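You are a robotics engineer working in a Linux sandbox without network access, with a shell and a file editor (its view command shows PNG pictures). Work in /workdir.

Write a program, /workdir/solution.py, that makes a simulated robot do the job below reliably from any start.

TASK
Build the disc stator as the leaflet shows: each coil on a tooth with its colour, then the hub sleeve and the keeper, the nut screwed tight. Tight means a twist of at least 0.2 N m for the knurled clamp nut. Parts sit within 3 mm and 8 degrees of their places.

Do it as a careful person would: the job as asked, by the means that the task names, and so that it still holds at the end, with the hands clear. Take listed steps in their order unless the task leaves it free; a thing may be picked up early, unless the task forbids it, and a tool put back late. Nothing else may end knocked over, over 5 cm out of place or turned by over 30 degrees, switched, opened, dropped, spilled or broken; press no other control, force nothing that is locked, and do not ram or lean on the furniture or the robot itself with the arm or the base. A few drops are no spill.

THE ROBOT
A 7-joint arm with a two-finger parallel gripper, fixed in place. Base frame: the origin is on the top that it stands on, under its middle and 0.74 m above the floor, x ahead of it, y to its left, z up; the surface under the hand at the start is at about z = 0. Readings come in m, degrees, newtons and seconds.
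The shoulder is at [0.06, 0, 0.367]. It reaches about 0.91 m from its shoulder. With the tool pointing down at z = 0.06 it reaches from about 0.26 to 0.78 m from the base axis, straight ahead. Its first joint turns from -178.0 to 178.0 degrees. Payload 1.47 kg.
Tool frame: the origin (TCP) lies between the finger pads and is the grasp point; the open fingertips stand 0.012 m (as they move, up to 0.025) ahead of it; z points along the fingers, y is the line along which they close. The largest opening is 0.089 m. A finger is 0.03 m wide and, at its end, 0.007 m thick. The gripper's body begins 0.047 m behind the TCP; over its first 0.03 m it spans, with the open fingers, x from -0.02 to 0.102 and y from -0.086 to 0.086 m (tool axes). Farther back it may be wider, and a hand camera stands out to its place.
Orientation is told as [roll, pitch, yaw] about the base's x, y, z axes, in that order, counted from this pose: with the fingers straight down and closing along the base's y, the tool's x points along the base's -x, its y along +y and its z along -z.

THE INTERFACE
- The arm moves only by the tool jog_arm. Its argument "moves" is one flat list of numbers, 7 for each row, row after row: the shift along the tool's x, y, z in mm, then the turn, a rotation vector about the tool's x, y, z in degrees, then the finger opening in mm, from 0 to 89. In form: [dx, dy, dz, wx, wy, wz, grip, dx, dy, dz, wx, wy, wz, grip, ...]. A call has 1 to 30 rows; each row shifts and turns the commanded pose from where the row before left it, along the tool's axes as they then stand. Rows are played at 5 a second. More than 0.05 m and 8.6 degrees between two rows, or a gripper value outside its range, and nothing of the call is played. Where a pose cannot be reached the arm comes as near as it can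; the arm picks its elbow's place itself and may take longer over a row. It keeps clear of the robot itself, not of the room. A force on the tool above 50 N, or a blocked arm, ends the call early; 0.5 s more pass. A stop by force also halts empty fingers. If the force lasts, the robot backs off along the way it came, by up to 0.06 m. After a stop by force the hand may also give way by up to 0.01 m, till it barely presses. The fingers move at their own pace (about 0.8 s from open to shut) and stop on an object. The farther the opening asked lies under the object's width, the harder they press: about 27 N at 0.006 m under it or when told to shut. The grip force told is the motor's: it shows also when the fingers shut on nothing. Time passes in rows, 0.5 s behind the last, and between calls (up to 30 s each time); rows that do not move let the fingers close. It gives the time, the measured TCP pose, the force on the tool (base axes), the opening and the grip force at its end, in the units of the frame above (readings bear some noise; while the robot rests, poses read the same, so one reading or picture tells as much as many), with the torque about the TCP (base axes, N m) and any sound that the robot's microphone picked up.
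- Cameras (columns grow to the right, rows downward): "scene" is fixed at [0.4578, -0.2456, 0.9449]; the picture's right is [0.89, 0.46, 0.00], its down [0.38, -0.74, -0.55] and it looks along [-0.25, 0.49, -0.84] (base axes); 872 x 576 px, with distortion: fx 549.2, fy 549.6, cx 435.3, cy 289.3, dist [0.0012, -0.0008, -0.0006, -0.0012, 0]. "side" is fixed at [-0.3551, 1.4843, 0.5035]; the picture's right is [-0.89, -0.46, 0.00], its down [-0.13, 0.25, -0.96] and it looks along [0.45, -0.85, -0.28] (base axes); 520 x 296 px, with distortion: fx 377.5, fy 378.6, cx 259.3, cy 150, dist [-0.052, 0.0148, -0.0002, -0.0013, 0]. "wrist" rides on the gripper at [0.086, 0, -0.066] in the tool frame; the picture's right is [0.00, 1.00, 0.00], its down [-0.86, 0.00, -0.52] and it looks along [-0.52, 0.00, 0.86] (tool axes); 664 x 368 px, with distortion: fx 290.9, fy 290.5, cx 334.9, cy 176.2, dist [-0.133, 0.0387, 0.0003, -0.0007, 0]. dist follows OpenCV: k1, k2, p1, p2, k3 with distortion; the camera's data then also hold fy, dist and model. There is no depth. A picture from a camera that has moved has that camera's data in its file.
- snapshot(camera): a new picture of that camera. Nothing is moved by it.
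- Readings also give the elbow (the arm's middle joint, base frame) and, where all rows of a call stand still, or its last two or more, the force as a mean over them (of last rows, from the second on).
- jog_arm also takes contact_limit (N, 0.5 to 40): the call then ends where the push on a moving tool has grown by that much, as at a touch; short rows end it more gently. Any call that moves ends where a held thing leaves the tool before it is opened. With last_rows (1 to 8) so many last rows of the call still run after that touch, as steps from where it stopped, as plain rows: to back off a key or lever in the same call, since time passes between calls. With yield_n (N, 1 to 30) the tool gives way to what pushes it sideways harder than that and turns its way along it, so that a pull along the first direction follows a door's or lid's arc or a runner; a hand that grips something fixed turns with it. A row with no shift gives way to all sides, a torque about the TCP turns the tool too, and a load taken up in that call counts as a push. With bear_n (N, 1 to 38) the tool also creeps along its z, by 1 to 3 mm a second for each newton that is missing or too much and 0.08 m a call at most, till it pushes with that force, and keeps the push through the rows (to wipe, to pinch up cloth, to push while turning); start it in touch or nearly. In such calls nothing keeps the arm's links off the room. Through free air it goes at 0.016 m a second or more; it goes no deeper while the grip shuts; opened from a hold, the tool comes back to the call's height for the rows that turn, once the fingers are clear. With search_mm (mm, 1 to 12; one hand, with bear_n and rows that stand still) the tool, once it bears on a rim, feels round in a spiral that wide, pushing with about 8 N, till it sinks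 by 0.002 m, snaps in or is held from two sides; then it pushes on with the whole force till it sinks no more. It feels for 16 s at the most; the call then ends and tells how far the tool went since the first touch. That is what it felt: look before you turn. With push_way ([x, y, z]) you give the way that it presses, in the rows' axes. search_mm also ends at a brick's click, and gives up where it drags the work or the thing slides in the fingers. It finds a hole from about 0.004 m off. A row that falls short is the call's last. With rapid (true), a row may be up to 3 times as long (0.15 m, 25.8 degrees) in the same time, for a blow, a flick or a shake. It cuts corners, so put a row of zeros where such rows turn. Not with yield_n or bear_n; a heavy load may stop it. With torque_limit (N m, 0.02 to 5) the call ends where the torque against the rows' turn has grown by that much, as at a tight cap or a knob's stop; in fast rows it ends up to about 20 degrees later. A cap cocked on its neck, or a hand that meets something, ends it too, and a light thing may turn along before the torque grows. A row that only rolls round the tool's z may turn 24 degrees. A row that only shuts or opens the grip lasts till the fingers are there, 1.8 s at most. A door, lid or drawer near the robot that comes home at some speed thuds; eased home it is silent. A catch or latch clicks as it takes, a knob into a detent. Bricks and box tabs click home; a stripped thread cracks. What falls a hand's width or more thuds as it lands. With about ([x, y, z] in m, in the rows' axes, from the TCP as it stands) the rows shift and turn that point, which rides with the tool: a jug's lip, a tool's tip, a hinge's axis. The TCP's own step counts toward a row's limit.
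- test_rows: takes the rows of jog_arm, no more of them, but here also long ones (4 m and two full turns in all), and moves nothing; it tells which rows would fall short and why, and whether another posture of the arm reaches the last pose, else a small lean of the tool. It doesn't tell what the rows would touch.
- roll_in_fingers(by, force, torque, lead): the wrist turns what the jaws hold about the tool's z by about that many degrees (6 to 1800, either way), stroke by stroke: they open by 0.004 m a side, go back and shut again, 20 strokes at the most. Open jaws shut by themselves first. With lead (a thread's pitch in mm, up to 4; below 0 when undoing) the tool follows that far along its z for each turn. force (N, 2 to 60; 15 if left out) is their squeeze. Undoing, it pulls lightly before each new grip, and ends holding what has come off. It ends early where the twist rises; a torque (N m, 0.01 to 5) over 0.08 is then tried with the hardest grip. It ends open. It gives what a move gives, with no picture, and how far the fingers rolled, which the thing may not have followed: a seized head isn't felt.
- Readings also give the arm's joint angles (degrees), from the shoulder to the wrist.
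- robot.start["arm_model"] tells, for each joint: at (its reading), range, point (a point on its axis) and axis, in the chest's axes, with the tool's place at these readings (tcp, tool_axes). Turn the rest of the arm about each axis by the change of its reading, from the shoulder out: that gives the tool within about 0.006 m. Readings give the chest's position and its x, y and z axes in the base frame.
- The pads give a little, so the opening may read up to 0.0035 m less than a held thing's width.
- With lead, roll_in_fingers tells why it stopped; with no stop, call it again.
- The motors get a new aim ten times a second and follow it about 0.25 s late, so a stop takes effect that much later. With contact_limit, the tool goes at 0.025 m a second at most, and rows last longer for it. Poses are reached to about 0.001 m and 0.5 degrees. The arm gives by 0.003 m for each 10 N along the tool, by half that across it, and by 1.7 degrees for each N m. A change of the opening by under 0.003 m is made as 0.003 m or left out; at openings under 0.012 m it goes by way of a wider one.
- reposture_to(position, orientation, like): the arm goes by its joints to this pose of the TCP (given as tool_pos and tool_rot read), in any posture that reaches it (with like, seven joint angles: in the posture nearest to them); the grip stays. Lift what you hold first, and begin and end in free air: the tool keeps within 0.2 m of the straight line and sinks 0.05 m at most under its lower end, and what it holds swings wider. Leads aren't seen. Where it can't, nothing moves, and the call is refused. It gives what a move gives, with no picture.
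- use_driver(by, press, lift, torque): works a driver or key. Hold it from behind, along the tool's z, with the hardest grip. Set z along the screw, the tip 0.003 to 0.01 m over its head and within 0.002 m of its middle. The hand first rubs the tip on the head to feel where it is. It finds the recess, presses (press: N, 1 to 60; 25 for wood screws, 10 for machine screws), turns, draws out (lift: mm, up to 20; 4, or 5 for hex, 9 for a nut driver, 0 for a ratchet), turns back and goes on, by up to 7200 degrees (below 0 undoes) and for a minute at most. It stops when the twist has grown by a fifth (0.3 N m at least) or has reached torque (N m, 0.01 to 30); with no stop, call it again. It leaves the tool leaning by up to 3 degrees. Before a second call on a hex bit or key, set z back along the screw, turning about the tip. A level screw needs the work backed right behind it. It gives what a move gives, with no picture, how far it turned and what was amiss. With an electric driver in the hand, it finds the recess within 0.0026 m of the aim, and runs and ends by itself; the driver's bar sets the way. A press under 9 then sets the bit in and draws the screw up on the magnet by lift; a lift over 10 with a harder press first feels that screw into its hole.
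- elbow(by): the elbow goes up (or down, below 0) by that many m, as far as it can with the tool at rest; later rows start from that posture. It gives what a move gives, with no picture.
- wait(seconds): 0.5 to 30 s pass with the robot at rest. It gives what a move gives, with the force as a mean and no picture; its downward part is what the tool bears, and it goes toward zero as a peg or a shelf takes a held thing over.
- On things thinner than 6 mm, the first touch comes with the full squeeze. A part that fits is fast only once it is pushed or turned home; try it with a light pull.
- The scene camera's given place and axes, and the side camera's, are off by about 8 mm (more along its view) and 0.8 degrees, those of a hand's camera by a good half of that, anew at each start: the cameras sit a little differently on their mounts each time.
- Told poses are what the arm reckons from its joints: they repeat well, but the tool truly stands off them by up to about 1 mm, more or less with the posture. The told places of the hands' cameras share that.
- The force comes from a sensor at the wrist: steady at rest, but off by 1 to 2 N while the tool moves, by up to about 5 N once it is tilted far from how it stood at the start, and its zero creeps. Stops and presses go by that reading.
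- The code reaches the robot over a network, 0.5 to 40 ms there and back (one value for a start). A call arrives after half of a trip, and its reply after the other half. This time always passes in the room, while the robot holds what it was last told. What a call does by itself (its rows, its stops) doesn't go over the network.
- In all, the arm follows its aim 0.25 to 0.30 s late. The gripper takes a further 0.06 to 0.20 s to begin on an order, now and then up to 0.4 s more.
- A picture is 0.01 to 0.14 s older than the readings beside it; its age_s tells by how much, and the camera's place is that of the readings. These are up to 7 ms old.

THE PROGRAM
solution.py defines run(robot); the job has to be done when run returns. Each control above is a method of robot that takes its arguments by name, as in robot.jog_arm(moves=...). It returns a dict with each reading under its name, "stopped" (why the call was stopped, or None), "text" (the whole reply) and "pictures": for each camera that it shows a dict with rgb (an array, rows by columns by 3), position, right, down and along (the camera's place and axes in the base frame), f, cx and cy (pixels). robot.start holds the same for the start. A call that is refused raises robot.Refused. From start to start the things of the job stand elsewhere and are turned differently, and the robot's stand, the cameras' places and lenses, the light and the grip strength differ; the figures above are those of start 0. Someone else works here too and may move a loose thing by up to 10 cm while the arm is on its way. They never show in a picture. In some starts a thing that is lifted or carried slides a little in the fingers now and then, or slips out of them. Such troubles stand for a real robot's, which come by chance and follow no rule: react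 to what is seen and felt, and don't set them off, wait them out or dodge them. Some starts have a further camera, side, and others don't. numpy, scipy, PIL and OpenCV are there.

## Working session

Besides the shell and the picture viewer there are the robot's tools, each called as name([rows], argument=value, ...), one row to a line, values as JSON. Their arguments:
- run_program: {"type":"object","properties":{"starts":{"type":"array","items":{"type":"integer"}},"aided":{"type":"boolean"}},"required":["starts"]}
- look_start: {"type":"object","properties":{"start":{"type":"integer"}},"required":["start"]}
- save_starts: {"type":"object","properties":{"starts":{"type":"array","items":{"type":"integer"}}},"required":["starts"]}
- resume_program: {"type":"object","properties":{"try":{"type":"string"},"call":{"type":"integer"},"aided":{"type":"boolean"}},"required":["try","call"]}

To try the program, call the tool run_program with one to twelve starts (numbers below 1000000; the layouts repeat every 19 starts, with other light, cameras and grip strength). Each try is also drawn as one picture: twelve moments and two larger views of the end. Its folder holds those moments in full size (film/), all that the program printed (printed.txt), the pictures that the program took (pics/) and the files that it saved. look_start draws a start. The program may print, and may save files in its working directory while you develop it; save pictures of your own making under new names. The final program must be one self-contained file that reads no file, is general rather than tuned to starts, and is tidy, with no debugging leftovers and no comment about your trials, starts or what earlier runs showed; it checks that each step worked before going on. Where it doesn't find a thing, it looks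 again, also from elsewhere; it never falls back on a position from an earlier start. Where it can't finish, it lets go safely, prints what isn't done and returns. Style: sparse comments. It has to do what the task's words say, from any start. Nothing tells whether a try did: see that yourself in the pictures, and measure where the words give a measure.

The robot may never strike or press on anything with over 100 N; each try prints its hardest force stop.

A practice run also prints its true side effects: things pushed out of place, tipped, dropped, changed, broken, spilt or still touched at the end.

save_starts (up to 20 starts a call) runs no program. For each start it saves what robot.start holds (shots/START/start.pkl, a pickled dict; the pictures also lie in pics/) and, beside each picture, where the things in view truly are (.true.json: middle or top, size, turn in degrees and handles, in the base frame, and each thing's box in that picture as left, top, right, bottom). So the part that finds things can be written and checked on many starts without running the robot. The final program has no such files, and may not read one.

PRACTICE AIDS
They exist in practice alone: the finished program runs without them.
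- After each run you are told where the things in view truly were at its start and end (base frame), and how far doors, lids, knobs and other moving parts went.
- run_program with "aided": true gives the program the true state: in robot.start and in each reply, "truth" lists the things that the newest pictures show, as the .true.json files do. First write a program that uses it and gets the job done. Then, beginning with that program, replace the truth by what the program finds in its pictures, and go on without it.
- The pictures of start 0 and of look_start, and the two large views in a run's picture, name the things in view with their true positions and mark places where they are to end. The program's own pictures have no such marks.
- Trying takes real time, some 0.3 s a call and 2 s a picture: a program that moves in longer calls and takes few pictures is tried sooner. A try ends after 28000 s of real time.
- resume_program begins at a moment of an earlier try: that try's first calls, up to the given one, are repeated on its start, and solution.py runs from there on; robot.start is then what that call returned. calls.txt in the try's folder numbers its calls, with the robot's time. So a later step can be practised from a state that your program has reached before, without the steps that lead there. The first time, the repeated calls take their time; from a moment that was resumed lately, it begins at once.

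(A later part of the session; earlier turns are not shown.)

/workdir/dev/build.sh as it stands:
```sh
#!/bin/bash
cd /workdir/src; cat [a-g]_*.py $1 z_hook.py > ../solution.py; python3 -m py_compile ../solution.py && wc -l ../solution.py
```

```bash
cd /workdir/src; cat e_grasp.py g_run.py z_hook.py y_probe.py; sed -n 1,300p f_job.py
```

```text
# ---------------------------------------------------------------- grasps

@dataclass(frozen=True, eq=False)
class Grasp:
    pose: np.ndarray  # the tool in the part's frame
    width: float
    awkward: float

    @property
    def plain(self):
        return self.awkward == 0


@lru_cache(maxsize=None)
def grasps(kind):
    """Ways to take a standing part. A coil goes by its parallel sides, or by a slanted side and a corner."""
    if kind.coil:
        axes = [(0.0, (0.0, 0.0), kind.width)]
        axes += [(side * rad(110), (0.0064, -side * 0.003), 0.047) for side in (1, -1)]
    else:
        axes = [(angle, (0.0, 0.0), kind.width) for angle in rad(np.arange(0, 180, 15))]
    result = []
    for axis, middle, width in axes:
        for heading in (axis + np.pi / 2, axis - np.pi / 2):
            for pitch in rad([0, 8, -8, 16, -16, 24, -24, 32, -32, 40, -40]):
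                rotation = turn((0, 0, heading)) @ FLIP @ turn((0, pitch, 0))
                lowest = 0.005 if kind is NUT else 0.006 if kind is KEEPER else 0.008 - 0.004 * abs(pitch)
                position = np.r_[middle, 0.0] - 0.011 * rotation[:, 2]
                position[2] = lowest + tip_ahead(width) * np.cos(pitch) + 0.015 * abs(np.sin(pitch))
                result.append(Grasp(frame(position, rotation), width, 0.7 * (width != kind.width) + 2.0 * abs(pitch)))
    return result


@lru_cache(maxsize=None)
def tight_grasps(kind):
    """Further ways to take a standing part where there is little room: from any side, off centre or high up."""
    points = outline(kind) if kind.coil else ring(kind.width / 2, 0.0, 24)
    result = []
    for heading in rad(np.arange(0, 360, 15)):
        along, across = (points @ turn((0, 0, heading))).T[:2]
        width, middle = np.ptp(across), (across.max() + across.min()) / 2
        ends = np.mean([along[side * across > (side * across).max() - 0.001].mean() for side in (1, -1)])
        for pitch in rad([0, 20, -20, 35, -35, 48, -48]):
            rotation = turn((0, 0, heading)) @ FLIP @ turn((0, pitch, 0))
            for aside, lowest in [(aside, lowest) for aside in (0, 0.008, -0.008) for lowest in (0.006, 0.0135)]:
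                if lowest < kind.height - 0.006:
                    position = turn((0, 0, heading)) @ (ends + aside, middle, 0) - 0.011 * rotation[:, 2]
                    position[2] = lowest + tip_ahead(width) * np.cos(pitch) + 0.015 * abs(np.sin(pitch))
                    awkward = 1 + 60 * (width - kind.width) + abs(pitch) + 50 * (abs(aside) + lowest)
                    result.append(Grasp(frame(position, rotation), width, awkward))
    return result


def hand(opening, kind=None, held=None):
    """Points of the hand and, if given, of the part that it holds."""
    points = hand_points(round(1000 * opening))
    return points if kind is None else np.vstack([points, place(held, outline(kind))])


def strain(pose, room):
    """What speaks against a tool pose that has this much room; infinite if it cannot be used."""
    twist = abs(polar_of(pose)[3])
    if room < 0.001 or twist > MAX_TWIST:
        return np.inf
    span = arm_balls(pose[None])[1][0]
    return 120 * max(0.012 - room, 0) + 1000 * max(0.003 - room, 0) + 0.1 * twist + 1.5 * max(twist - rad(120), 0) + 60 * max(span - 0.63, 0) + 20 * max(0.18 - span, 0)


def run(robot):
    job = Job(robot)
    try:
        job.build()
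    except (Trouble, robot.Refused) as trouble:
        left = [f"{job.left(kind)} x {kind.name}" for kind in KINDS if job.left(kind)]
        print(f"Stopped: {trouble}. Not done: {', '.join(left + ['tightening the nut'])}.")
    else:
        print("The stator is built and the nut is tight.")
    job.withdraw()


import pickle as _pickle, time as _time
_JOBS = []
_init = Job.__init__
def _init2(self, robot): _JOBS.append(self); self.kind = self.held = None; _init(self, robot)
Job.__init__ = _init2
class _Recorder:
    def __init__(s, robot):
        s._r = robot; s.Refused = robot.Refused; s.start = robot.start; s._f = open('log.pkl', 'wb'); s._save('start', {}, robot.start)
    def _save(s, name, k, d):
        d = dict(d)
        if _JOBS: j = _JOBS[-1]; d['_state'] = (j.kind and j.kind.name, j.held, j.room.disc, j.camera.error)
        if d.get('pictures'):
            d['pictures'] = {c: {**p, 'rgb': cv2.imencode('.png', np.asarray(p['rgb']))[1]} for c, p in d['pictures'].items()}
        _pickle.dump((name, k, d), s._f); s._f.flush()
    def __getattr__(s, name):
        def call(**k):
            try: d = getattr(s._r, name)(**k)
            except s.Refused as e:
                s._save(name, k, {'refused': str(e)}); raise
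            s._save(name, k, d); return d
        return call
_run = run
_out = open('dev.txt', 'w'); _print = print
def print(*a, **k):
    _print(*a, file=_out, flush=True, **k)
    if a and isinstance(a[0], str) and a[0].startswith(('Stopped', 'The st', 'real', '  TROUBLE', '>')): _print(*a)
def run(robot):
    t = _time.time(); c = _time.process_time()
    try: _run(_Recorder(robot))
    finally: print('real %.0f s, cpu %.0f s' % (_time.time() - t, _time.process_time() - c))


def run(robot):
    arm = Arm(robot); arm.opening = 0.0155
    p0 = arm.pose.copy()
    def rep(tag):
        d = arm.reply
        print('>', tag, np.round(1000 * (arm.pose - p0)[:3, 3], 1), d['tool_rot'][2], d['ft_force'], d['moment'][2], (d['stopped'] or '')[17:50])
    def tr():
        d = robot.snapshot(camera='wrist')
        print('>', [(t['centre'], t['yaw'], t['tilt']) for t in d['truth'] if 'disc' in t['name'] or 'nut' in t['name']])
    for dx, dy, mode in ((2, 0, 'bear'), (1, 0, 'bear'), (0, -1.5, 'bear'), (2.5, 0, 'search'), (0, 0, 'bear')):
        top = frame((dx / 1000, dy / 1000, 0)) @ p0
        arm.line(top)
        arm.line(raised(top, -0.009), step=0.004, contact_limit=5); rep(mode)
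        if mode == 'bear':
            arm.read(robot.jog_arm(moves=[0, 0, 0, 0, 0, 8, 15.5] * 9, bear_n=5)); rep(' turned')
        else:
            arm.read(robot.jog_arm(moves=[0, 0, 0, 0, 0, 0, 15.5] * 2, bear_n=5, search_mm=3)); rep(' searched')
        arm.line(raised(arm.pose, 0.003), step=0.001, contact_limit=8); rep(' pulled')
        if arm.reply['stopped']:
            tr()
            arm.read(robot.jog_arm(moves=[0, 0, -0.03, 0, 0, -8, 15.5] * 14)); rep(' undone')
        arm.line(raised(arm.pose, p0[2, 3] - arm.pose[2, 3])); rep(' up')


# ---------------------------------------------------------------- the job

LIFT = 0.03
GAP = 0.014
SETTLED = np.array([0.02, 0.02, 0.0005, 0.002, 0.002, 0.5])
GRIPPED = np.array([0.003, 0.003, 0.001, 0.015, 0.015, 0.15])
SLID = np.array([0.004, 0.004, 0.004, 0.06, 0.06, 0.15])
SEATED = np.array([0.001, 0.001, 0.01, 0.05, 0.05, 0.03])


class Job:
    def __init__(self, robot):
        self.robot, self.arm, self.camera, self.room = robot, Arm(robot), Camera(), Room()
        self.views = []
        self.teeth = [None] * 9
        self.refused = []
        self.leads = []
        self.kind = self.held = self.grasp = None
        self.shortfall = None

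    # ------------------------------------------------------------ moving and looking

    def look(self):
        picture = self.robot.snapshot(camera="wrist")["pictures"]["wrist"]
        return View(self.camera, picture, self.arm.pose, self.arm.width)

    def scan(self):
        self.views.append(self.look())
        self.room.carve(self.views[-1])
        return self.views[-1]

    def travel(self, goal, opening=None, then=()):
        """Moves the tool, by way of a fresh posture if the hand is empty and the present one does not serve."""
        arm = self.arm
        bearing, now = polar_of(goal)[0], polar_of(arm.pose)[0]
        if self.kind is None and arm.skew + 0.4 * abs(bearing - now) > rad(45):
            self.straighten(bearing)
        self.shortfall = None
        if self.move(goal, opening, then):
            return True
        if self.kind is None and "another posture" in (self.shortfall or "") and arm.skew > rad(15):
            self.straighten(bearing)
            return self.move(goal, opening, then)
        return False

    def straighten(self, bearing):
        def visit(bearing):
            if not self.move(pose_at(np.r_[np.clip(bearing, rad(-120), rad(90)), STAND[1:]])[0]):
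                return False
            if self.arm.skew > rad(10):
                self.arm.straighten()
            print("  straighten", np.round(self.arm.reply["joint angles"]))  # DEV
            return True

        if not visit(bearing) and visit(polar_of(self.arm.pose)[0]):
            visit(bearing)

    def move(self, goal, opening=None, then=()):
        """Takes the tool to a pose round all obstacles, provided that it can go on to the poses in then."""
        arm = self.arm
        opening = arm.width if opening is None else opening
        points = hand(max(opening, arm.width), self.kind, self.held)
        route = self.room.route(polar_of(arm.pose), polar_of(goal), points, self.kind is not None)
        if route is None:
            print("  no route")  # DEV
            return False
        legs = zip([polar_of(arm.pose), *route], route)
        poses = [pose for a, b in legs for pose in sweep(a, b, 0.25, rad(50))[1:]]
        self.shortfall = arm.shortfall((poses + list(then))[:30], opening)
        if self.shortfall:
            print("  short", self.shortfall[:110])  # DEV
            return False
        if self.kind is None:
            arm.opening = opening
        for node in route:
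            stopped = arm.swing(node)
            self.check_grip()
            if stopped or norm(arm.pose[:3, 3] - pose_at(node)[0, :3, 3]) > 0.01:
                raise Trouble(f"the arm stopped on its way ({stopped})")
        return True

    def check_grip(self):
        if self.kind is not None and self.arm.width < self.arm.opening + 0.004:
            kind, self.kind, self.held = self.kind, None, None
            self.leads.append(self.arm.pose[:2, 3])
            raise Trouble(f"the {kind.name} part slipped out of the fingers")

    def look_at(self, point, distance, twist=None):
        """Takes a picture of a point from about this distance, with the wrist near the given twist."""
        twist = np.clip(polar_of(self.arm.pose)[3], -2, 2) if twist is None else twist
        bearing = polar_of(frame(point))[0]
        options = []
        for change in rad([0, 25, -25, 50, -50, 90, -90, 130, -130]):
            for lean in rad([0, 20, -20, 40]):
                for further in (0.0, 0.04, 0.09, 0.16, 0.24):
                    pose = pose_at([bearing, 0, 0, twist + change, lean, 0])[0]
                    sight = pose[:3, :3] @ (-0.37, 0, 0.93) * (distance + further)
                    pose[:3, 3] = point - sight - pose[:3, :3] @ (0.086, 0, -0.066)
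                    options.append((abs(change) + 2 * abs(lean) + 8 * further, pose, sight))
        tries = 0
        for _, pose, sight in sorted(options, key=lambda option: option[0]):
            ray = point - np.linspace(0.2, 1, 20)[:, None] * sight
            if (pose[2, 3] > 0.08 and abs(polar_of(pose)[3]) < rad(135) and self.room.distance(ray, None).min() > 0.008
                    and self.room.clearance(pose, hand(0.07))[0] > 0.02):
                if self.travel(pose, 0.07):
                    return self.scan()
                tries += 1
                if tries == 4:
                    break
        return None

    # ------------------------------------------------------------ getting to know the table

    def survey(self, shift=0.0):
        """Sweeps the arm round at a height, looking down and outward, as far as the table goes."""
        stands = [[(0.36, 0.32, 12), (0.30, 0.38, 15), (0.22, 0.40, 18)],
                  [(0.50, 0.36, 42), (0.43, 0.38, 45), (0.35, 0.42, 48)]]

        def visit(bearing):
            count = len(self.views)
            for choices in stands:
                for reach, height, lean in choices:
                    pose = pose_at([bearing, reach, height, 0, rad(lean), 0])[0]
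                    if self.room.clearance(pose, hand(0.089))[0] > 0.03 and self.travel(pose, 0.089):
                        self.scan()
                        break
            stands.reverse()
            if self.room.leaflet is None:
                self.room.find_leaflet()
            return len(self.views) > count

        home = polar_of(self.arm.pose)[0] + shift
        visit(home)
        for side in (1, -1) if home > 0 else (-1, 1):
            for bearing in home + side * rad(34) * np.arange(1, 8):
                spots = pose_at([[bearing, reach, 0, 0, 0, 0] for reach in np.linspace(0.22, 0.6, 20)])[:, :3, 3]
                if abs(bearing) > rad(135) or self.room.table[self.room.index(spots)].mean() < 0.1 or not visit(bearing):
                    break

    def calibrate(self):
        """Finds the disc, and from several views of its dots the camera's true mount and the teeth's colours."""
        sightings = [(view, find_disc(view)) for view in self.views]
        disc = max((found for _, found in sightings), key=lambda found: found.quality)
        if disc.quality < 0.45:
            raise Trouble("the disc is not in sight")
        disc = self.room.disc = flat(*disc.pose[:2, 3], yaw_of(disc.pose))
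        self.room.excuse(disc, DISC_RADIUS + 0.03)
        for twist, distance in ((0, 0.17), (110, 0.15), (40, 0.21), (-40, 0.14), (-110, 0.18)):
            view = self.look_at(disc[:3, 3] + (0, 0, TOOTH_TOP), distance, rad(twist))
            if view is not None:
                sightings.append((view, find_disc(view, disc, 0.12)))
        last = next(found.pose for _, found in reversed(sightings) if found.quality > 0.45)
        disc = flat(*last[:2, 3], yaw_of(last))
        sightings = [(view, fit_disc(view, same_turn(found.pose, disc), LOOSE)) for view, found in sightings
                     if found.quality > 0.45 and apart(found.pose, disc) < 0.02]
        spread = np.r_[[0.005] * 3, [0.01] * 3, 1.0, 1.0, 1.0]

        def misfits(x):
            pose = disc @ flat(*x[6:])
            return np.concatenate([misfit(view, found.edges, pose, view.told @ nudge(x[:6])) * found.edges[3]
                                   for view, found in sightings] + [x / spread])

        start = least_squares(misfits, np.zeros(9), x_scale=1e-3).x
        result = least_squares(misfits, start, x_scale=1e-3, loss="cauchy", f_scale=0.7)
        self.camera.error = nudge(result.x[:6])
        self.room.disc = disc @ flat(*result.x[6:])
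        colours = sum(dot_colours(view, self.room.disc) for view, _ in sightings)
        self.teeth = [COLOURS[i] for i in colours.argmax(1)]
        print("cal", len(sightings), np.round(result.x[:6] * 1000, 1), "%.2f" % np.median(abs(result.fun)), np.round(as_six(self.room.disc), 4)[[0, 1, 5]], "".join(t[0] for t in self.teeth))  # DEV
        if any(self.teeth.count(colour) != 3 for colour in COLOURS):
            raise Trouble("the teeth's colours are unclear")

    def redraw(self):
        """Draws the map anew from all views, with the calibrated camera."""
        self.room.free[:] = self.room.table[:] = False
        for view in self.views:
            self.room.carve(view)
        self.room.find_leaflet()
        self.room.excuse(self.room.disc, DISC_RADIUS + 0.03)

    def take_stock(self, views):
        """Adds the loose parts seen in these views to the known ones, as far as some are missing."""
        seen = [part for view in views for kind in KINDS if self.missing(kind) for part in find_parts(view, kind)]
        for part in sorted(seen, key=lambda part: -part.score):
            if part.score > (0.62 if part.kind is SLEEVE else 0.45) and self.missing(part.kind) and self.is_new(part):
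                self.room.parts.append(part)
                self.room.excuse(part.pose, part.kind.radius + 0.02)

    def is_new(self, found, but=None):
        return (apart(found.pose, self.room.disc) > DISC_RADIUS and norm(found.pose[:2, 3]) < 0.95
                and all(apart(found.pose, part.pose) > 0.025 for part in self.room.parts if part is not but))

    def unexplained(self):
        """Spots of the table within reach that no picture has shown bare, those most like a lone thing first."""
        room = self.room
        ground = np.dstack([room.cells, np.full(room.SIZE, 0.01)])
        hidden = cv2.morphologyEx((~room.free[0]).astype(np.uint8), cv2.MORPH_OPEN, np.ones((4, 4), np.uint8)) > 0
        hidden &= ((room.cells < PLATE[0, :2] + 0.02) | (room.cells > PLATE[1, :2] - 0.02)).any(2)
        hidden &= norm(room.cells, axis=2) < 0.88
        if room.leaflet is not None:
            hidden &= room.leaflet_distance(ground) > 0.005
        lone, spots = cv2.blur(room.table.astype(np.float32), (21, 21)) * hidden, []
        while lone.max() > 0.2 and len(spots) < 12:
            spots.append(room.cells[np.unravel_index(lone.argmax(), lone.shape)])
            lone[norm(room.cells - spots[-1], axis=2) < 0.09] = 0
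        return spots

    def search(self, kind):
        """Looks for missing parts: where one was last, then at what the map leaves open, then all round again."""
        looks = [(spot, distance, twist) for spot in self.leads
                 for distance, twist in ((0.20, None), (0.30, rad(60)), (0.25, rad(-60)))]
        looks += [(spot, 0.2, None) for spot in self.unexplained()]
        self.leads = []
        for spot, distance, twist in looks:
            view = self.look_at(np.r_[spot, 0.02], distance, twist)
            self.take_stock([view] if view else [])
            print("  search", kind.name, np.round(spot, 2), bool(view), self.missing(kind))  # DEV
            if not self.missing(kind):
                return
        if not any(part.kind is kind for part in self.room.parts):
            count = len(self.views)
            self.survey(rad(17))
            self.take_stock(self.views[count:])
            if not any(part.kind is kind for part in self.room.parts):
                raise Lost(f"a {kind.name} part is nowhere to be seen")

    def left(self, kind):
        return kind.count - sum(other is kind for other, _ in self.room.fitted)

    def missing(self, kind):
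        return self.left(kind) - sum(part.kind is kind for part in self.room.parts)

    # ------------------------------------------------------------ planning

    @staticmethod
    def let_go_height(kind, grasp):
        """How far above its seat a part is let go: fingers that would not fit between the teeth stay over them."""
        lowest = place(grasp.pose, hand(grasp.width))[:, 2].min()
        return 0.0 if grasp.plain else TOOTH_TOP + 0.001 - lowest - kind.seat

    def pick_strain(self, part, grasp, pose=None):
        pose = (part.pose if pose is None else pose) @ grasp.pose
        if abs(polar_of(pose)[3]) > MAX_TWIST or self.was_refused(pose):
            return np.inf, None
        poses = np.array([pose, raised(pose, LIFT / 2), raised(pose, LIFT)])
        return min((strain(pose, self.room.clearance(poses, hand(grasp.width + gap), disc="fine", skip=part).min()) + extra,
                    grasp.width + gap) for gap, extra in ((GAP, 0.0), (0.008, 0.4)))

    def put_strain(self, kind, grasp, slot):
        pose = raised(self.room.seat(kind, slot), self.let_go_height(kind, grasp)) @ grasp.pose
        if abs(polar_of(pose)[3]) > MAX_TWIST or self.was_refused(pose):
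            return np.inf
        top = self.entry(kind) + 0.012 + grasp.pose[2, 3] - pose[2, 3]
        poses = np.array([raised(pose, top * share) for share in (0, 0.5, 1)])
        room = self.room.clearance(poses, hand(grasp.width + 0.008, kind, inverse(grasp.pose)), disc=None).min()
        return strain(pose, room) + grasp.awkward

    @staticmethod
    def entry(kind):
        return TOOTH_TOP if kind.coil else STUD_TOP

    def was_refused(self, pose):
        return any(apart(pose, other) < 0.012 and norm(as_six(inverse(other) @ pose)[3:]) < 0.1 for other in self.refused)

    def plan(self, kind):
        """The best (part, grasp, opening, slot); the slot is None if the part has to be set down and taken anew."""
        if kind.coil:
            slots = [tooth for tooth in range(9) if self.teeth[tooth] == kind.name and (kind, tooth) not in self.room.fitted]
            puts = {grasp: min((self.put_strain(kind, grasp, slot), slot) for slot in slots)
                    for grasp in grasps(kind) if tilt_of(grasp.pose) < rad(35)}
        else:
            upright = [grasp for grasp in grasps(kind) if grasp.plain]
            cost, angle = min((self.put_strain(kind, upright[0], angle), angle) for angle in rad(np.arange(0, 360, 15)))
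            puts = {grasp: (cost, angle + yaw_of(upright[0].pose) - yaw_of(grasp.pose)) for grasp in upright}
        wanted = min(puts, key=lambda grasp: puts[grasp][0])
        best = (np.inf,)
        for part in self.room.parts:
            choices = sorted(grasps(kind) + tight_grasps(kind), key=lambda grasp: grasp.awkward)
            for grasp in choices if part.kind is kind else ():
                cost, slot = puts.get(grasp, (np.inf, None))
                detour = puts[wanted][0] + 1.2 + 0.4 * grasp.awkward + 3 * part.staged + 1.5 * (grasp.awkward > 1.4)
                cost, slot = (cost, slot) if cost <= detour else (detour, None)
                cost += 0.3 * apart(part.pose, self.arm.pose)
                if cost < best[0]:
                    extra, opening = self.pick_strain(part, grasp)
                    if cost + extra < best[0]:
                        best = (cost + extra, part, grasp, opening, slot, wanted)
        if best[0] == np.inf:
            raise Trouble(f"there is no room to take and fit a {kind.name} part")
        return best[1:]

    # ------------------------------------------------------------ handling

    def pick(self, part, grasp, opening):
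        arm, kind = self.arm, part.kind
        planned = part.pose @ grasp.pose
        if not self.travel(raised(planned, LIFT), opening, [planned]):
            self.refused.append(planned)
```

```bash
cd /workdir/src; sed -n 300,600p f_job.py; cd ../dev; cat ed.py replay.py v2.py v9.py
```

```text
            self.refused.append(planned)
            raise Trouble(f"the arm cannot get at the {kind.name} part that way")
        for height in (LIFT, 0.0):
            self.find_again(part, self.look())
            goal = part.pose @ grasp.pose
            shift = as_six(inverse(goal) @ planned)
            if norm(shift[:3]) > (0.008 if height else 0.0035) or norm(shift[3:]) > rad(12):
                arm.line(raised(arm.pose, LIFT - height))
                raise Trouble(f"the {kind.name} part is not where it was")
            if height:
                planned = goal
                arm.line(raised(goal, LIFT - 0.005))
                if arm.line(goal, step=0.01, contact_limit=6):
                    arm.line(raised(arm.pose, LIFT))
                    self.find_again(part, self.look())
                    raise Trouble(f"the fingers met something at the {kind.name} part")
        held = inverse(arm.pose) @ part.pose
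        held[1, 3] = inverse(grasp.pose)[1, 3]
        arm.grip(kind.width - 0.012)
        print(" pick", kind.name, np.round(part.pose[:2, 3], 3), "%.0f/%.1f" % (np.degrees(tilt_of(grasp.pose)), grasp.awkward), "w", arm.width, "J7", arm.reply["joint angles"][6], "t", arm.reply["time_s"])  # DEV
        if not kind.width - 0.004 < arm.width < grasp.width + 0.004:
            arm.grip(opening)
            arm.line(raised(arm.pose, LIFT))
            raise Trouble(f"the fingers did not close properly on the {kind.name} part")
        self.room.parts.remove(part)
        self.kind, self.held, self.grasp = kind, held, grasp
        arm.line(raised(arm.pose, LIFT))
        self.check_grip()

    def find_again(self, part, view):
        for within, least in ((0.012, 0.3), (0.12, 0.45)):
            for found in find_parts(view, part.kind, part.pose, within):
                if found.score > least and self.is_new(found, part):
                    part.pose = found.pose if part.kind.coil else flat(*found.pose[:2, 3], yaw_of(part.pose))
                    return
        self.room.parts.remove(part)
        self.leads.append(part.pose[:2, 3])
        raise Trouble(f"the {part.kind.name} part has gone")

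    def measure_held(self, view):
        """Finds how the part sits in the fingers, in which it may have slid."""
        def attempt(x, z, spread):
            guess = view.tool @ frame((x, 0, z)) @ self.held
            return fit(view, contours(view, self.kind, guess), guess, spread)

        found = attempt(0, 0, GRIPPED)
        print("  held q %.2f" % found.quality, end="")  # DEV
        if found.quality < 0.65:
            slid = max((attempt(x, z, SLID) for x in (0, -0.005, 0.005) for z in (0.001, 0.006)), key=lambda f: f.quality)
            found = slid if slid.quality > found.quality + 0.15 else found
            print("/%.2f" % slid.quality, end="")  # DEV
        print(np.round(as_six(inverse(view.tool @ self.held) @ found.pose) * ([1000] * 3 + [57.3] * 3), 1), end="")  # DEV
        if found.quality > 0.45:
            self.held = inverse(view.tool) @ found.pose
        view.hidden.append(place(view.tool @ self.held, outline(self.kind)))

    def measure_disc(self, view):
        disc = self.room.disc
        found = fit_disc(view, disc, SETTLED)
        print(" disc q %.2f" % found.quality, np.round(as_six(inverse(disc) @ found.pose) * ([1000] * 3 + [57.3] * 3), 1)[[0, 1, 2, 5]])  # DEV
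        if found.quality < 0.6 or apart(found.pose, disc) > 0.006:
            self.find_disc_again()
            raise Trouble("the disc was not where it had been")
        self.room.disc = flat(*found.pose[:2, 3], yaw_of(found.pose))

    def find_disc_again(self):
        old = self.room.disc
        for distance, twist in ((0.22, None), (0.30, 0.0), (0.25, rad(90)), (0.25, rad(-90))):
            view = self.look_at(old[:3, 3] + (0, 0, TOOTH_TOP), distance, twist)
            found = find_disc(view, old, 0.14) if view else Fit(old)
            if found.quality > 0.45:
                pose = same_turn(flat(*found.pose[:2, 3], yaw_of(found.pose)), old)
                turns = [pose @ flat(0, 0, angle) for angle in wrap(TOOTH_ANGLES)]
                self.room.disc = max(turns, key=lambda disc: self.likeness(view, disc) - 0.01 * abs(yaw_of(inverse(old) @ disc)))
                return

    def likeness(self, view, disc):
        """How well the dots and the coils fitted so far agree with the disc standing so."""
        score = sum(COLOURS[i] == colour for i, colour in zip(dot_colours(view, disc).argmax(1), self.teeth))
        for kind, slot in self.room.fitted[:9]:
            rim = view.project(place(self.room.seat(kind, slot, disc), coil_edge(COIL_RIM / 2, kind.height)[0]))
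            score += np.median(view.strength(kind.name, view.sample(view.rgb, rim))) > 0.1
        return score

    def aim(self, slot, above):
        """The tool pose that holds the part level, this far above its seat."""
        return raised(self.room.seat(self.kind, slot), above) @ inverse(self.held)

    def insert(self, slot):
        arm, kind = self.arm, self.kind
        entry = self.entry(kind) - kind.seat
        final = entry - 0.003 if kind is NUT else self.let_go_height(kind, self.grasp)
        if not self.travel(self.aim(slot, entry + 0.012), then=[self.aim(slot, final)]):
            self.refused.append(self.aim(slot, final))
            raise Trouble("the arm cannot get to the disc that way")
        for offset in [(0, 0), (0, 0), (1.5, 0), (-1.5, 0), (0, 1.5), (0, -1.5)]:
            view = self.look()
            self.measure_held(view)
            self.measure_disc(view)
            shift = frame((*np.multiply(offset, 0.001), 0))
            arm.line(shift @ self.aim(slot, entry + 0.005))
            self.check_grip()
            stopped = arm.line(shift @ self.aim(slot, final - 0.0005), step=0.004, contact_limit=5)
            self.check_grip()
            print("  in h %.1f" % (((arm.pose @ self.held)[2, 3] - kind.seat) * 1000), np.round(1000 * (inverse(self.room.seat(kind, slot)) @ arm.pose @ self.held)[:2, 3], 1), arm.reply["ft_force"], bool(stopped))  # DEV
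            if self.has_taken() if kind is NUT else not stopped or self.is_on() or self.feel_in():
                return
            arm.line(self.aim(slot, entry + 0.012))
            self.check_grip()
        raise Trouble(f"the {kind.name} part does not go on")

    def is_on(self):
        return (self.arm.pose @ self.held)[2, 3] < self.entry(self.kind) - 0.0048

    def feel_in(self):
        """Lets a part that rests on its tooth or stud feel round until it sinks."""
        arm = self.arm
        arm.read(self.robot.jog_arm(moves=arm.rows([arm.pose] * 3, arm.opening), bear_n=7, search_mm=3,
                                    push_way=(-arm.pose[2, :3]).tolist()))
        self.check_grip()
        print("  felt h %.1f" % (((arm.pose @ self.held)[2, 3] - self.kind.seat) * 1000), arm.reply["ft_force"], (arm.reply["stopped"] or "")[:50], arm.reply["time_s"])  # DEV
        return self.is_on()

    def has_taken(self):
        """Turns the nut a little, pressed on the stud, and tells whether it then withstands a light pull."""
        arm = self.arm
        arm.screw(0.0015, rad(40))
        pressed = arm.reply["ft_force"][2]  # DEV
        arm.screw(-0.0035, 0.0)
        print("  pull", pressed, arm.reply["ft_force"][2])  # DEV
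        self.check_grip()
        return arm.reply["ft_force"][2] < -4.0

    def let_go(self, gap, rise):
        arm = self.arm
        self.kind = self.held = None
        arm.grip(arm.width + gap)
        arm.line(raised(arm.pose, rise))

    def confirm(self, kind, slot):
        """Checks that a part that was let go lies on its seat; in doubt, presses it down and feels its height."""
        arm, seat, view = self.arm, self.room.seat(kind, slot), self.look()
        found = fit(view, contours(view, kind, seat), seat, SEATED)
        error = inverse(seat) @ found.pose
        print("  seated q %.2f" % found.quality, np.round(as_six(error) * ([1000] * 3 + [57.3] * 3), 1))  # DEV
        if found.quality > 0.55 and error[2, 3] < 0.002 and tilt_of(error) < rad(4):
            return
        opening = kind.width - 0.010
        top = frame((0, 0, kind.height + tip_ahead(opening)))
        poses = [top @ frame(rotation=grasp.pose[:3, :3]) for grasp in grasps(kind) if grasp.plain]
        for pose in sorted((seat @ pose for pose in poses), key=lambda pose: abs(polar_of(pose)[3] - polar_of(arm.pose)[3])):
            above = raised(pose, self.entry(kind) + 0.03 - kind.seat - kind.height)
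            if abs(polar_of(pose)[3]) < MAX_TWIST and self.travel(above, opening, [pose]):
                touched = arm.line(raised(pose, -0.005), step=0.004, contact_limit=8)
                height = arm.pose[2, 3] - pose[2, 3]
                print("  pressed %.1f" % (1000 * height), bool(touched))  # DEV
                arm.line(above)
                if touched and height < 0.002:
                    return
                self.leads.append(seat[:2, 3])
                raise Trouble(f"the {kind.name} part is not on its seat")

    def set_aside(self, wanted):
        """Sets the held part down on a free spot, turned so that it can be taken with the wanted grasp."""
        arm, room, kind, grasp = self.arm, self.room, self.kind, self.grasp
        space = room.open_table()[::4, ::4]
        spots, space = room.cells[::4, ::4][space > 0.03], space[space > 0.03]
        reach = norm(spots - SHOULDER[:2], axis=1)
        for part in room.parts:
            space = np.minimum(space, norm(spots - part.pose[:2, 3], axis=1) - part.kind.radius)
        costs = (norm(spots - arm.pose[:2, 3], axis=1) + norm(spots - room.disc[:2, 3], axis=1)
                 + 15 * np.maximum(0.05 + kind.radius - space, 0) + 5 * np.maximum(abs(reach - 0.45) - 0.12, 0))
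        options = []
        for i in np.argsort(costs)[:60:6]:
            for yaw in rad(np.arange(0, 360, 30)):
                pose = flat(*spots[i], yaw)
                cost = self.pick_strain(None, grasp, pose)[0] + kind.coil * self.pick_strain(None, wanted, pose)[0]
                twist = abs(polar_of(pose @ grasp.pose)[3] - polar_of(arm.pose)[3])
                if np.isfinite(cost):
                    options.append((costs[i] + cost + 0.2 * twist, pose))
        for _, pose in sorted(options, key=lambda option: option[0])[:8]:
            if self.travel(raised(pose, LIFT) @ inverse(self.held), then=[pose @ inverse(self.held)]):
                self.measure_held(self.look())
                arm.line(raised(pose, 0.008) @ inverse(self.held))
                arm.line(raised(pose, -0.002) @ inverse(self.held), step=0.003, contact_limit=4)
                self.check_grip()
                self.let_go(GAP, LIFT)
                room.parts.append(Part(kind, pose, 1.0, True))
                return
        raise Trouble("there is no free spot on the table")

    def fit_part(self, kind):
        part, grasp, opening, slot, wanted = self.plan(kind)
        self.pick(part, grasp, opening)
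        if slot is None:
            self.set_aside(wanted)
            return
        self.insert(slot)
        if kind is NUT:
            self.let_go(0.012, 0.0)
        else:
            self.let_go(0.008, self.entry(kind) + 0.025 - kind.seat)
            self.confirm(kind, slot)
        self.room.fitted.append((kind, slot))

    def screw(self):
        """Runs the nut down, then tightens it with the hardest grip until it stands a twist of over 0.2 N m."""
        arm, opening = self.arm, NUT.width + 0.012
        home = polar_of(self.room.seat(NUT, 0.0) @ grasps(NUT)[0].pose) + (0, 0, 0.002, 0, 0, 0)
        arm.opening = opening
        for first, last in rad([(-88, 88), (-88, 0), (0, 88), (-40, 40), (-88, -40), (40, 88)]):
            start = np.r_[home[:3], first, 0, 0]
            poses = sweep(start, np.r_[home[:3], last, 0, 0], angle=rad(20))
            if self.room.clearance(poses, hand(opening), disc=None).min() > 0.005 and not arm.shortfall(poses, opening):
                break
        limits, stage, turned = (0.15, 0.32, 0.32, 0.27, 0.24, 0.21), 0, 0.0
        while turned < rad(3600):
            arm.swing(start)
            arm.grip(0.0)
            if abs(arm.width - NUT.width) > 0.004:
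                arm.grip(opening)
                raise Trouble("the nut is not between the fingers")
            print("  grip", arm.reply["grip_force"], arm.reply["ft_force"], end="")  # DEV
            angle, step = (min(last - first, rad(80)), rad(3)) if stage else (last - first, rad(8))
            stopped = arm.screw(0.0 if stage else NUT_PITCH * angle / (2 * np.pi), angle, step, torque_limit=limits[stage])
            print(" limit", limits[stage], "%.0f" % np.degrees(polar_of(arm.pose)[3]), arm.reply["ft_force"], arm.reply["moment"][2], (stopped or "")[:50])  # DEV
            arm.grip(opening)
            firm = "torque" in (stopped or "")
            if firm and stage >= 3:
                return
            stage = (stage + 1) % len(limits) if firm or stage else 0
            turned += angle
        raise Trouble("the nut is not tight")

    # ------------------------------------------------------------ the whole

    def prepare(self):
        self.arm.unfold()
        self.scan()
        self.survey()
        self.persist(self.calibrate, lambda: self.survey(rad(17)), 3)
        self.redraw()
        self.take_stock(self.views)
        print([(p.kind.name[:3], round(float(p.score), 2)) for p in self.room.parts], self.room.leaflet is not None)  # DEV

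    def persist(self, step, remedy, tries):
        for left in reversed(range(tries)):
            try:
                return step()
            except (Trouble, self.robot.Refused) as trouble:
                print("  TROUBLE", trouble, self.arm.reply["time_s"])  # DEV
                if not left or isinstance(trouble, Lost):
                    raise
                remedy()

    def recover(self):
        """Empties the hand after a mishap."""
        if self.kind is not None:
            self.persist(lambda: self.kind is None or self.set_aside(self.grasp), lambda: None, 3)

    def add(self, kind):
        count = self.left(kind)
        while self.left(kind) == count:
            if self.missing(kind):
                self.search(kind)
            self.fit_part(kind)

    def build(self):
        self.prepare()
        for kind in KINDS:
            for _ in range(kind.count):
                self.persist(lambda: self.add(kind), self.recover, 10)
        self.persist(self.screw, self.recover, 2)

    def withdraw(self):
        """Sets down what is still held and takes the hand clear."""
        arm = self.arm
        if self.kind is not None:
            arm.line(raised(arm.pose, -(arm.pose @ self.held)[2, 3]), step=0.004, contact_limit=4)
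            self.let_go(0.008, LIFT)
        for rise in (0.12, 0.08, 0.04):
            poses = [raised(arm.pose, rise * share) for share in (0.5, 1.0)]
            if self.room.clearance(poses, hand(arm.width), disc=None).min() > 0.003:
                arm.line(poses[-1])
                break


def same_turn(pose, disc):
    """The disc pose turned by whole teeth so that it comes nearest to an earlier one."""
    teeth = np.round(wrap(yaw_of(disc) - yaw_of(pose)) / TOOTH_ANGLES[1])
    return pose @ flat(0, 0, teeth * TOOTH_ANGLES[1])
import os; os.chdir('/workdir/src')
def sub(f,a,b,n=1):
    s=open(f).read(); assert s.count(a)>=1,(f,a); open(f,'w').write(s.replace(a,b) if n==0 else s.replace(a,b,n))
def between(f,a,b,new):
    s=open(f).read(); i=s.index(a); j=s.index(b,i) if b else len(s); open(f,'w').write(s[:i]+new+s[j:])
from v2 import *
import types, io, contextlib, core
class End(BaseException): pass
class Fake:
    class Refused(Exception): pass
    def __init__(s,L,upto): s.L=L; s.i=0; s.start=L[0][2]; s.upto=upto or len(L)-1
    def __getattr__(s,name):
        def call(**k):
            s.i+=1
            if s.i>s.upto: raise End()
            n,kk,d=s.L[s.i]; assert n==name,(s.i,n,name)
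            if 'refused' in d: raise s.Refused(d['refused'])
            return d
        return call
def replay(run,upto=None):
    """job state of that run just before call upto+1, re-dressed in the present classes"""
    src=open(glob.glob(f'/workdir/runs/{run}*/solution.py')[0]).read().split('import pickle as _pickle')[0]
    m=types.ModuleType('old'); sys.modules['old']=m; exec(compile(src,'old','exec'),m.__dict__)
    job=m.Job(Fake(log(run),upto))
    try:
        with contextlib.redirect_stdout(io.StringIO()): job.build()
    except End: pass
    except m.Trouble as t: print('trouble',t)
    K={k.name:k for k in KINDS}
    job.__class__=Job; job.room.__class__=Room; job.arm.__class__=Arm; job.camera.__class__=Camera
    for v in job.views: v.__class__=View
    job.room.parts=[Part(K[p.kind.name],p.pose,p.score,p.staged) for p in job.room.parts]
    job.room.fitted=[(K[k.name],s) for k,s in getattr(job.room,"fitted",[])]; job.kind=job.kind and K[job.kind.name]; job.room.gaps=None
    return job
from lib import *
def load_views(run):
    out=[]; cam=Camera()
    for i,(n,k,d) in enumerate(log(run)):
        if 'tool_pos' in d: last=d
        if n=='snapshot':
            v=View(cam,d['pictures']['wrist'],tool(last),last['grip_width']); v.call=i; v.truth=d.get('truth'); v.state=d['_state']; v.t=last['time_s']; v.force=last['ft_force']; out.append(v)
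    cam.error=out[-1].state[3]
    return out
def tpose(t,h): return flat(t['centre'][0],t['centre'][1],rad(t['yaw']),t['centre'][2]-h/2)
def at(V,t): return min(V,key=lambda v:abs(v.t-t))
from v2 import *
run,t0,t1,name=sys.argv[1],float(sys.argv[2]),float(sys.argv[3]),sys.argv[4]; t=0
for i,(n,k,d) in enumerate(log(run)):
    t=d.get('time_s',t)
    if t0<=t<=t1:
        if 'tool_pos' in d: print(i,t,n[:4],''.join(x[:5] for x in k if x!='moves'),d['tool_pos'],d['tool_rot'][2],'F',d['ft_force'],'w',d['grip_width'],(d['stopped'] or '')[:45],np.round(d['joint angles']).astype(int).tolist() if len(sys.argv)>5 else '')
        elif n=='snapshot': print(i,'snap',[(x['centre'],x['yaw'],x['tilt']) for x in d.get('truth',[]) if name in x['name']])
```

```bash
cd /workdir/src && ../dev/build.sh && nproc && free -g | head -2
```

```text
1517 ../solution.py
2
               total        used        free      shared  buff/cache   available
Mem:               3           0           3           0           0           3
```

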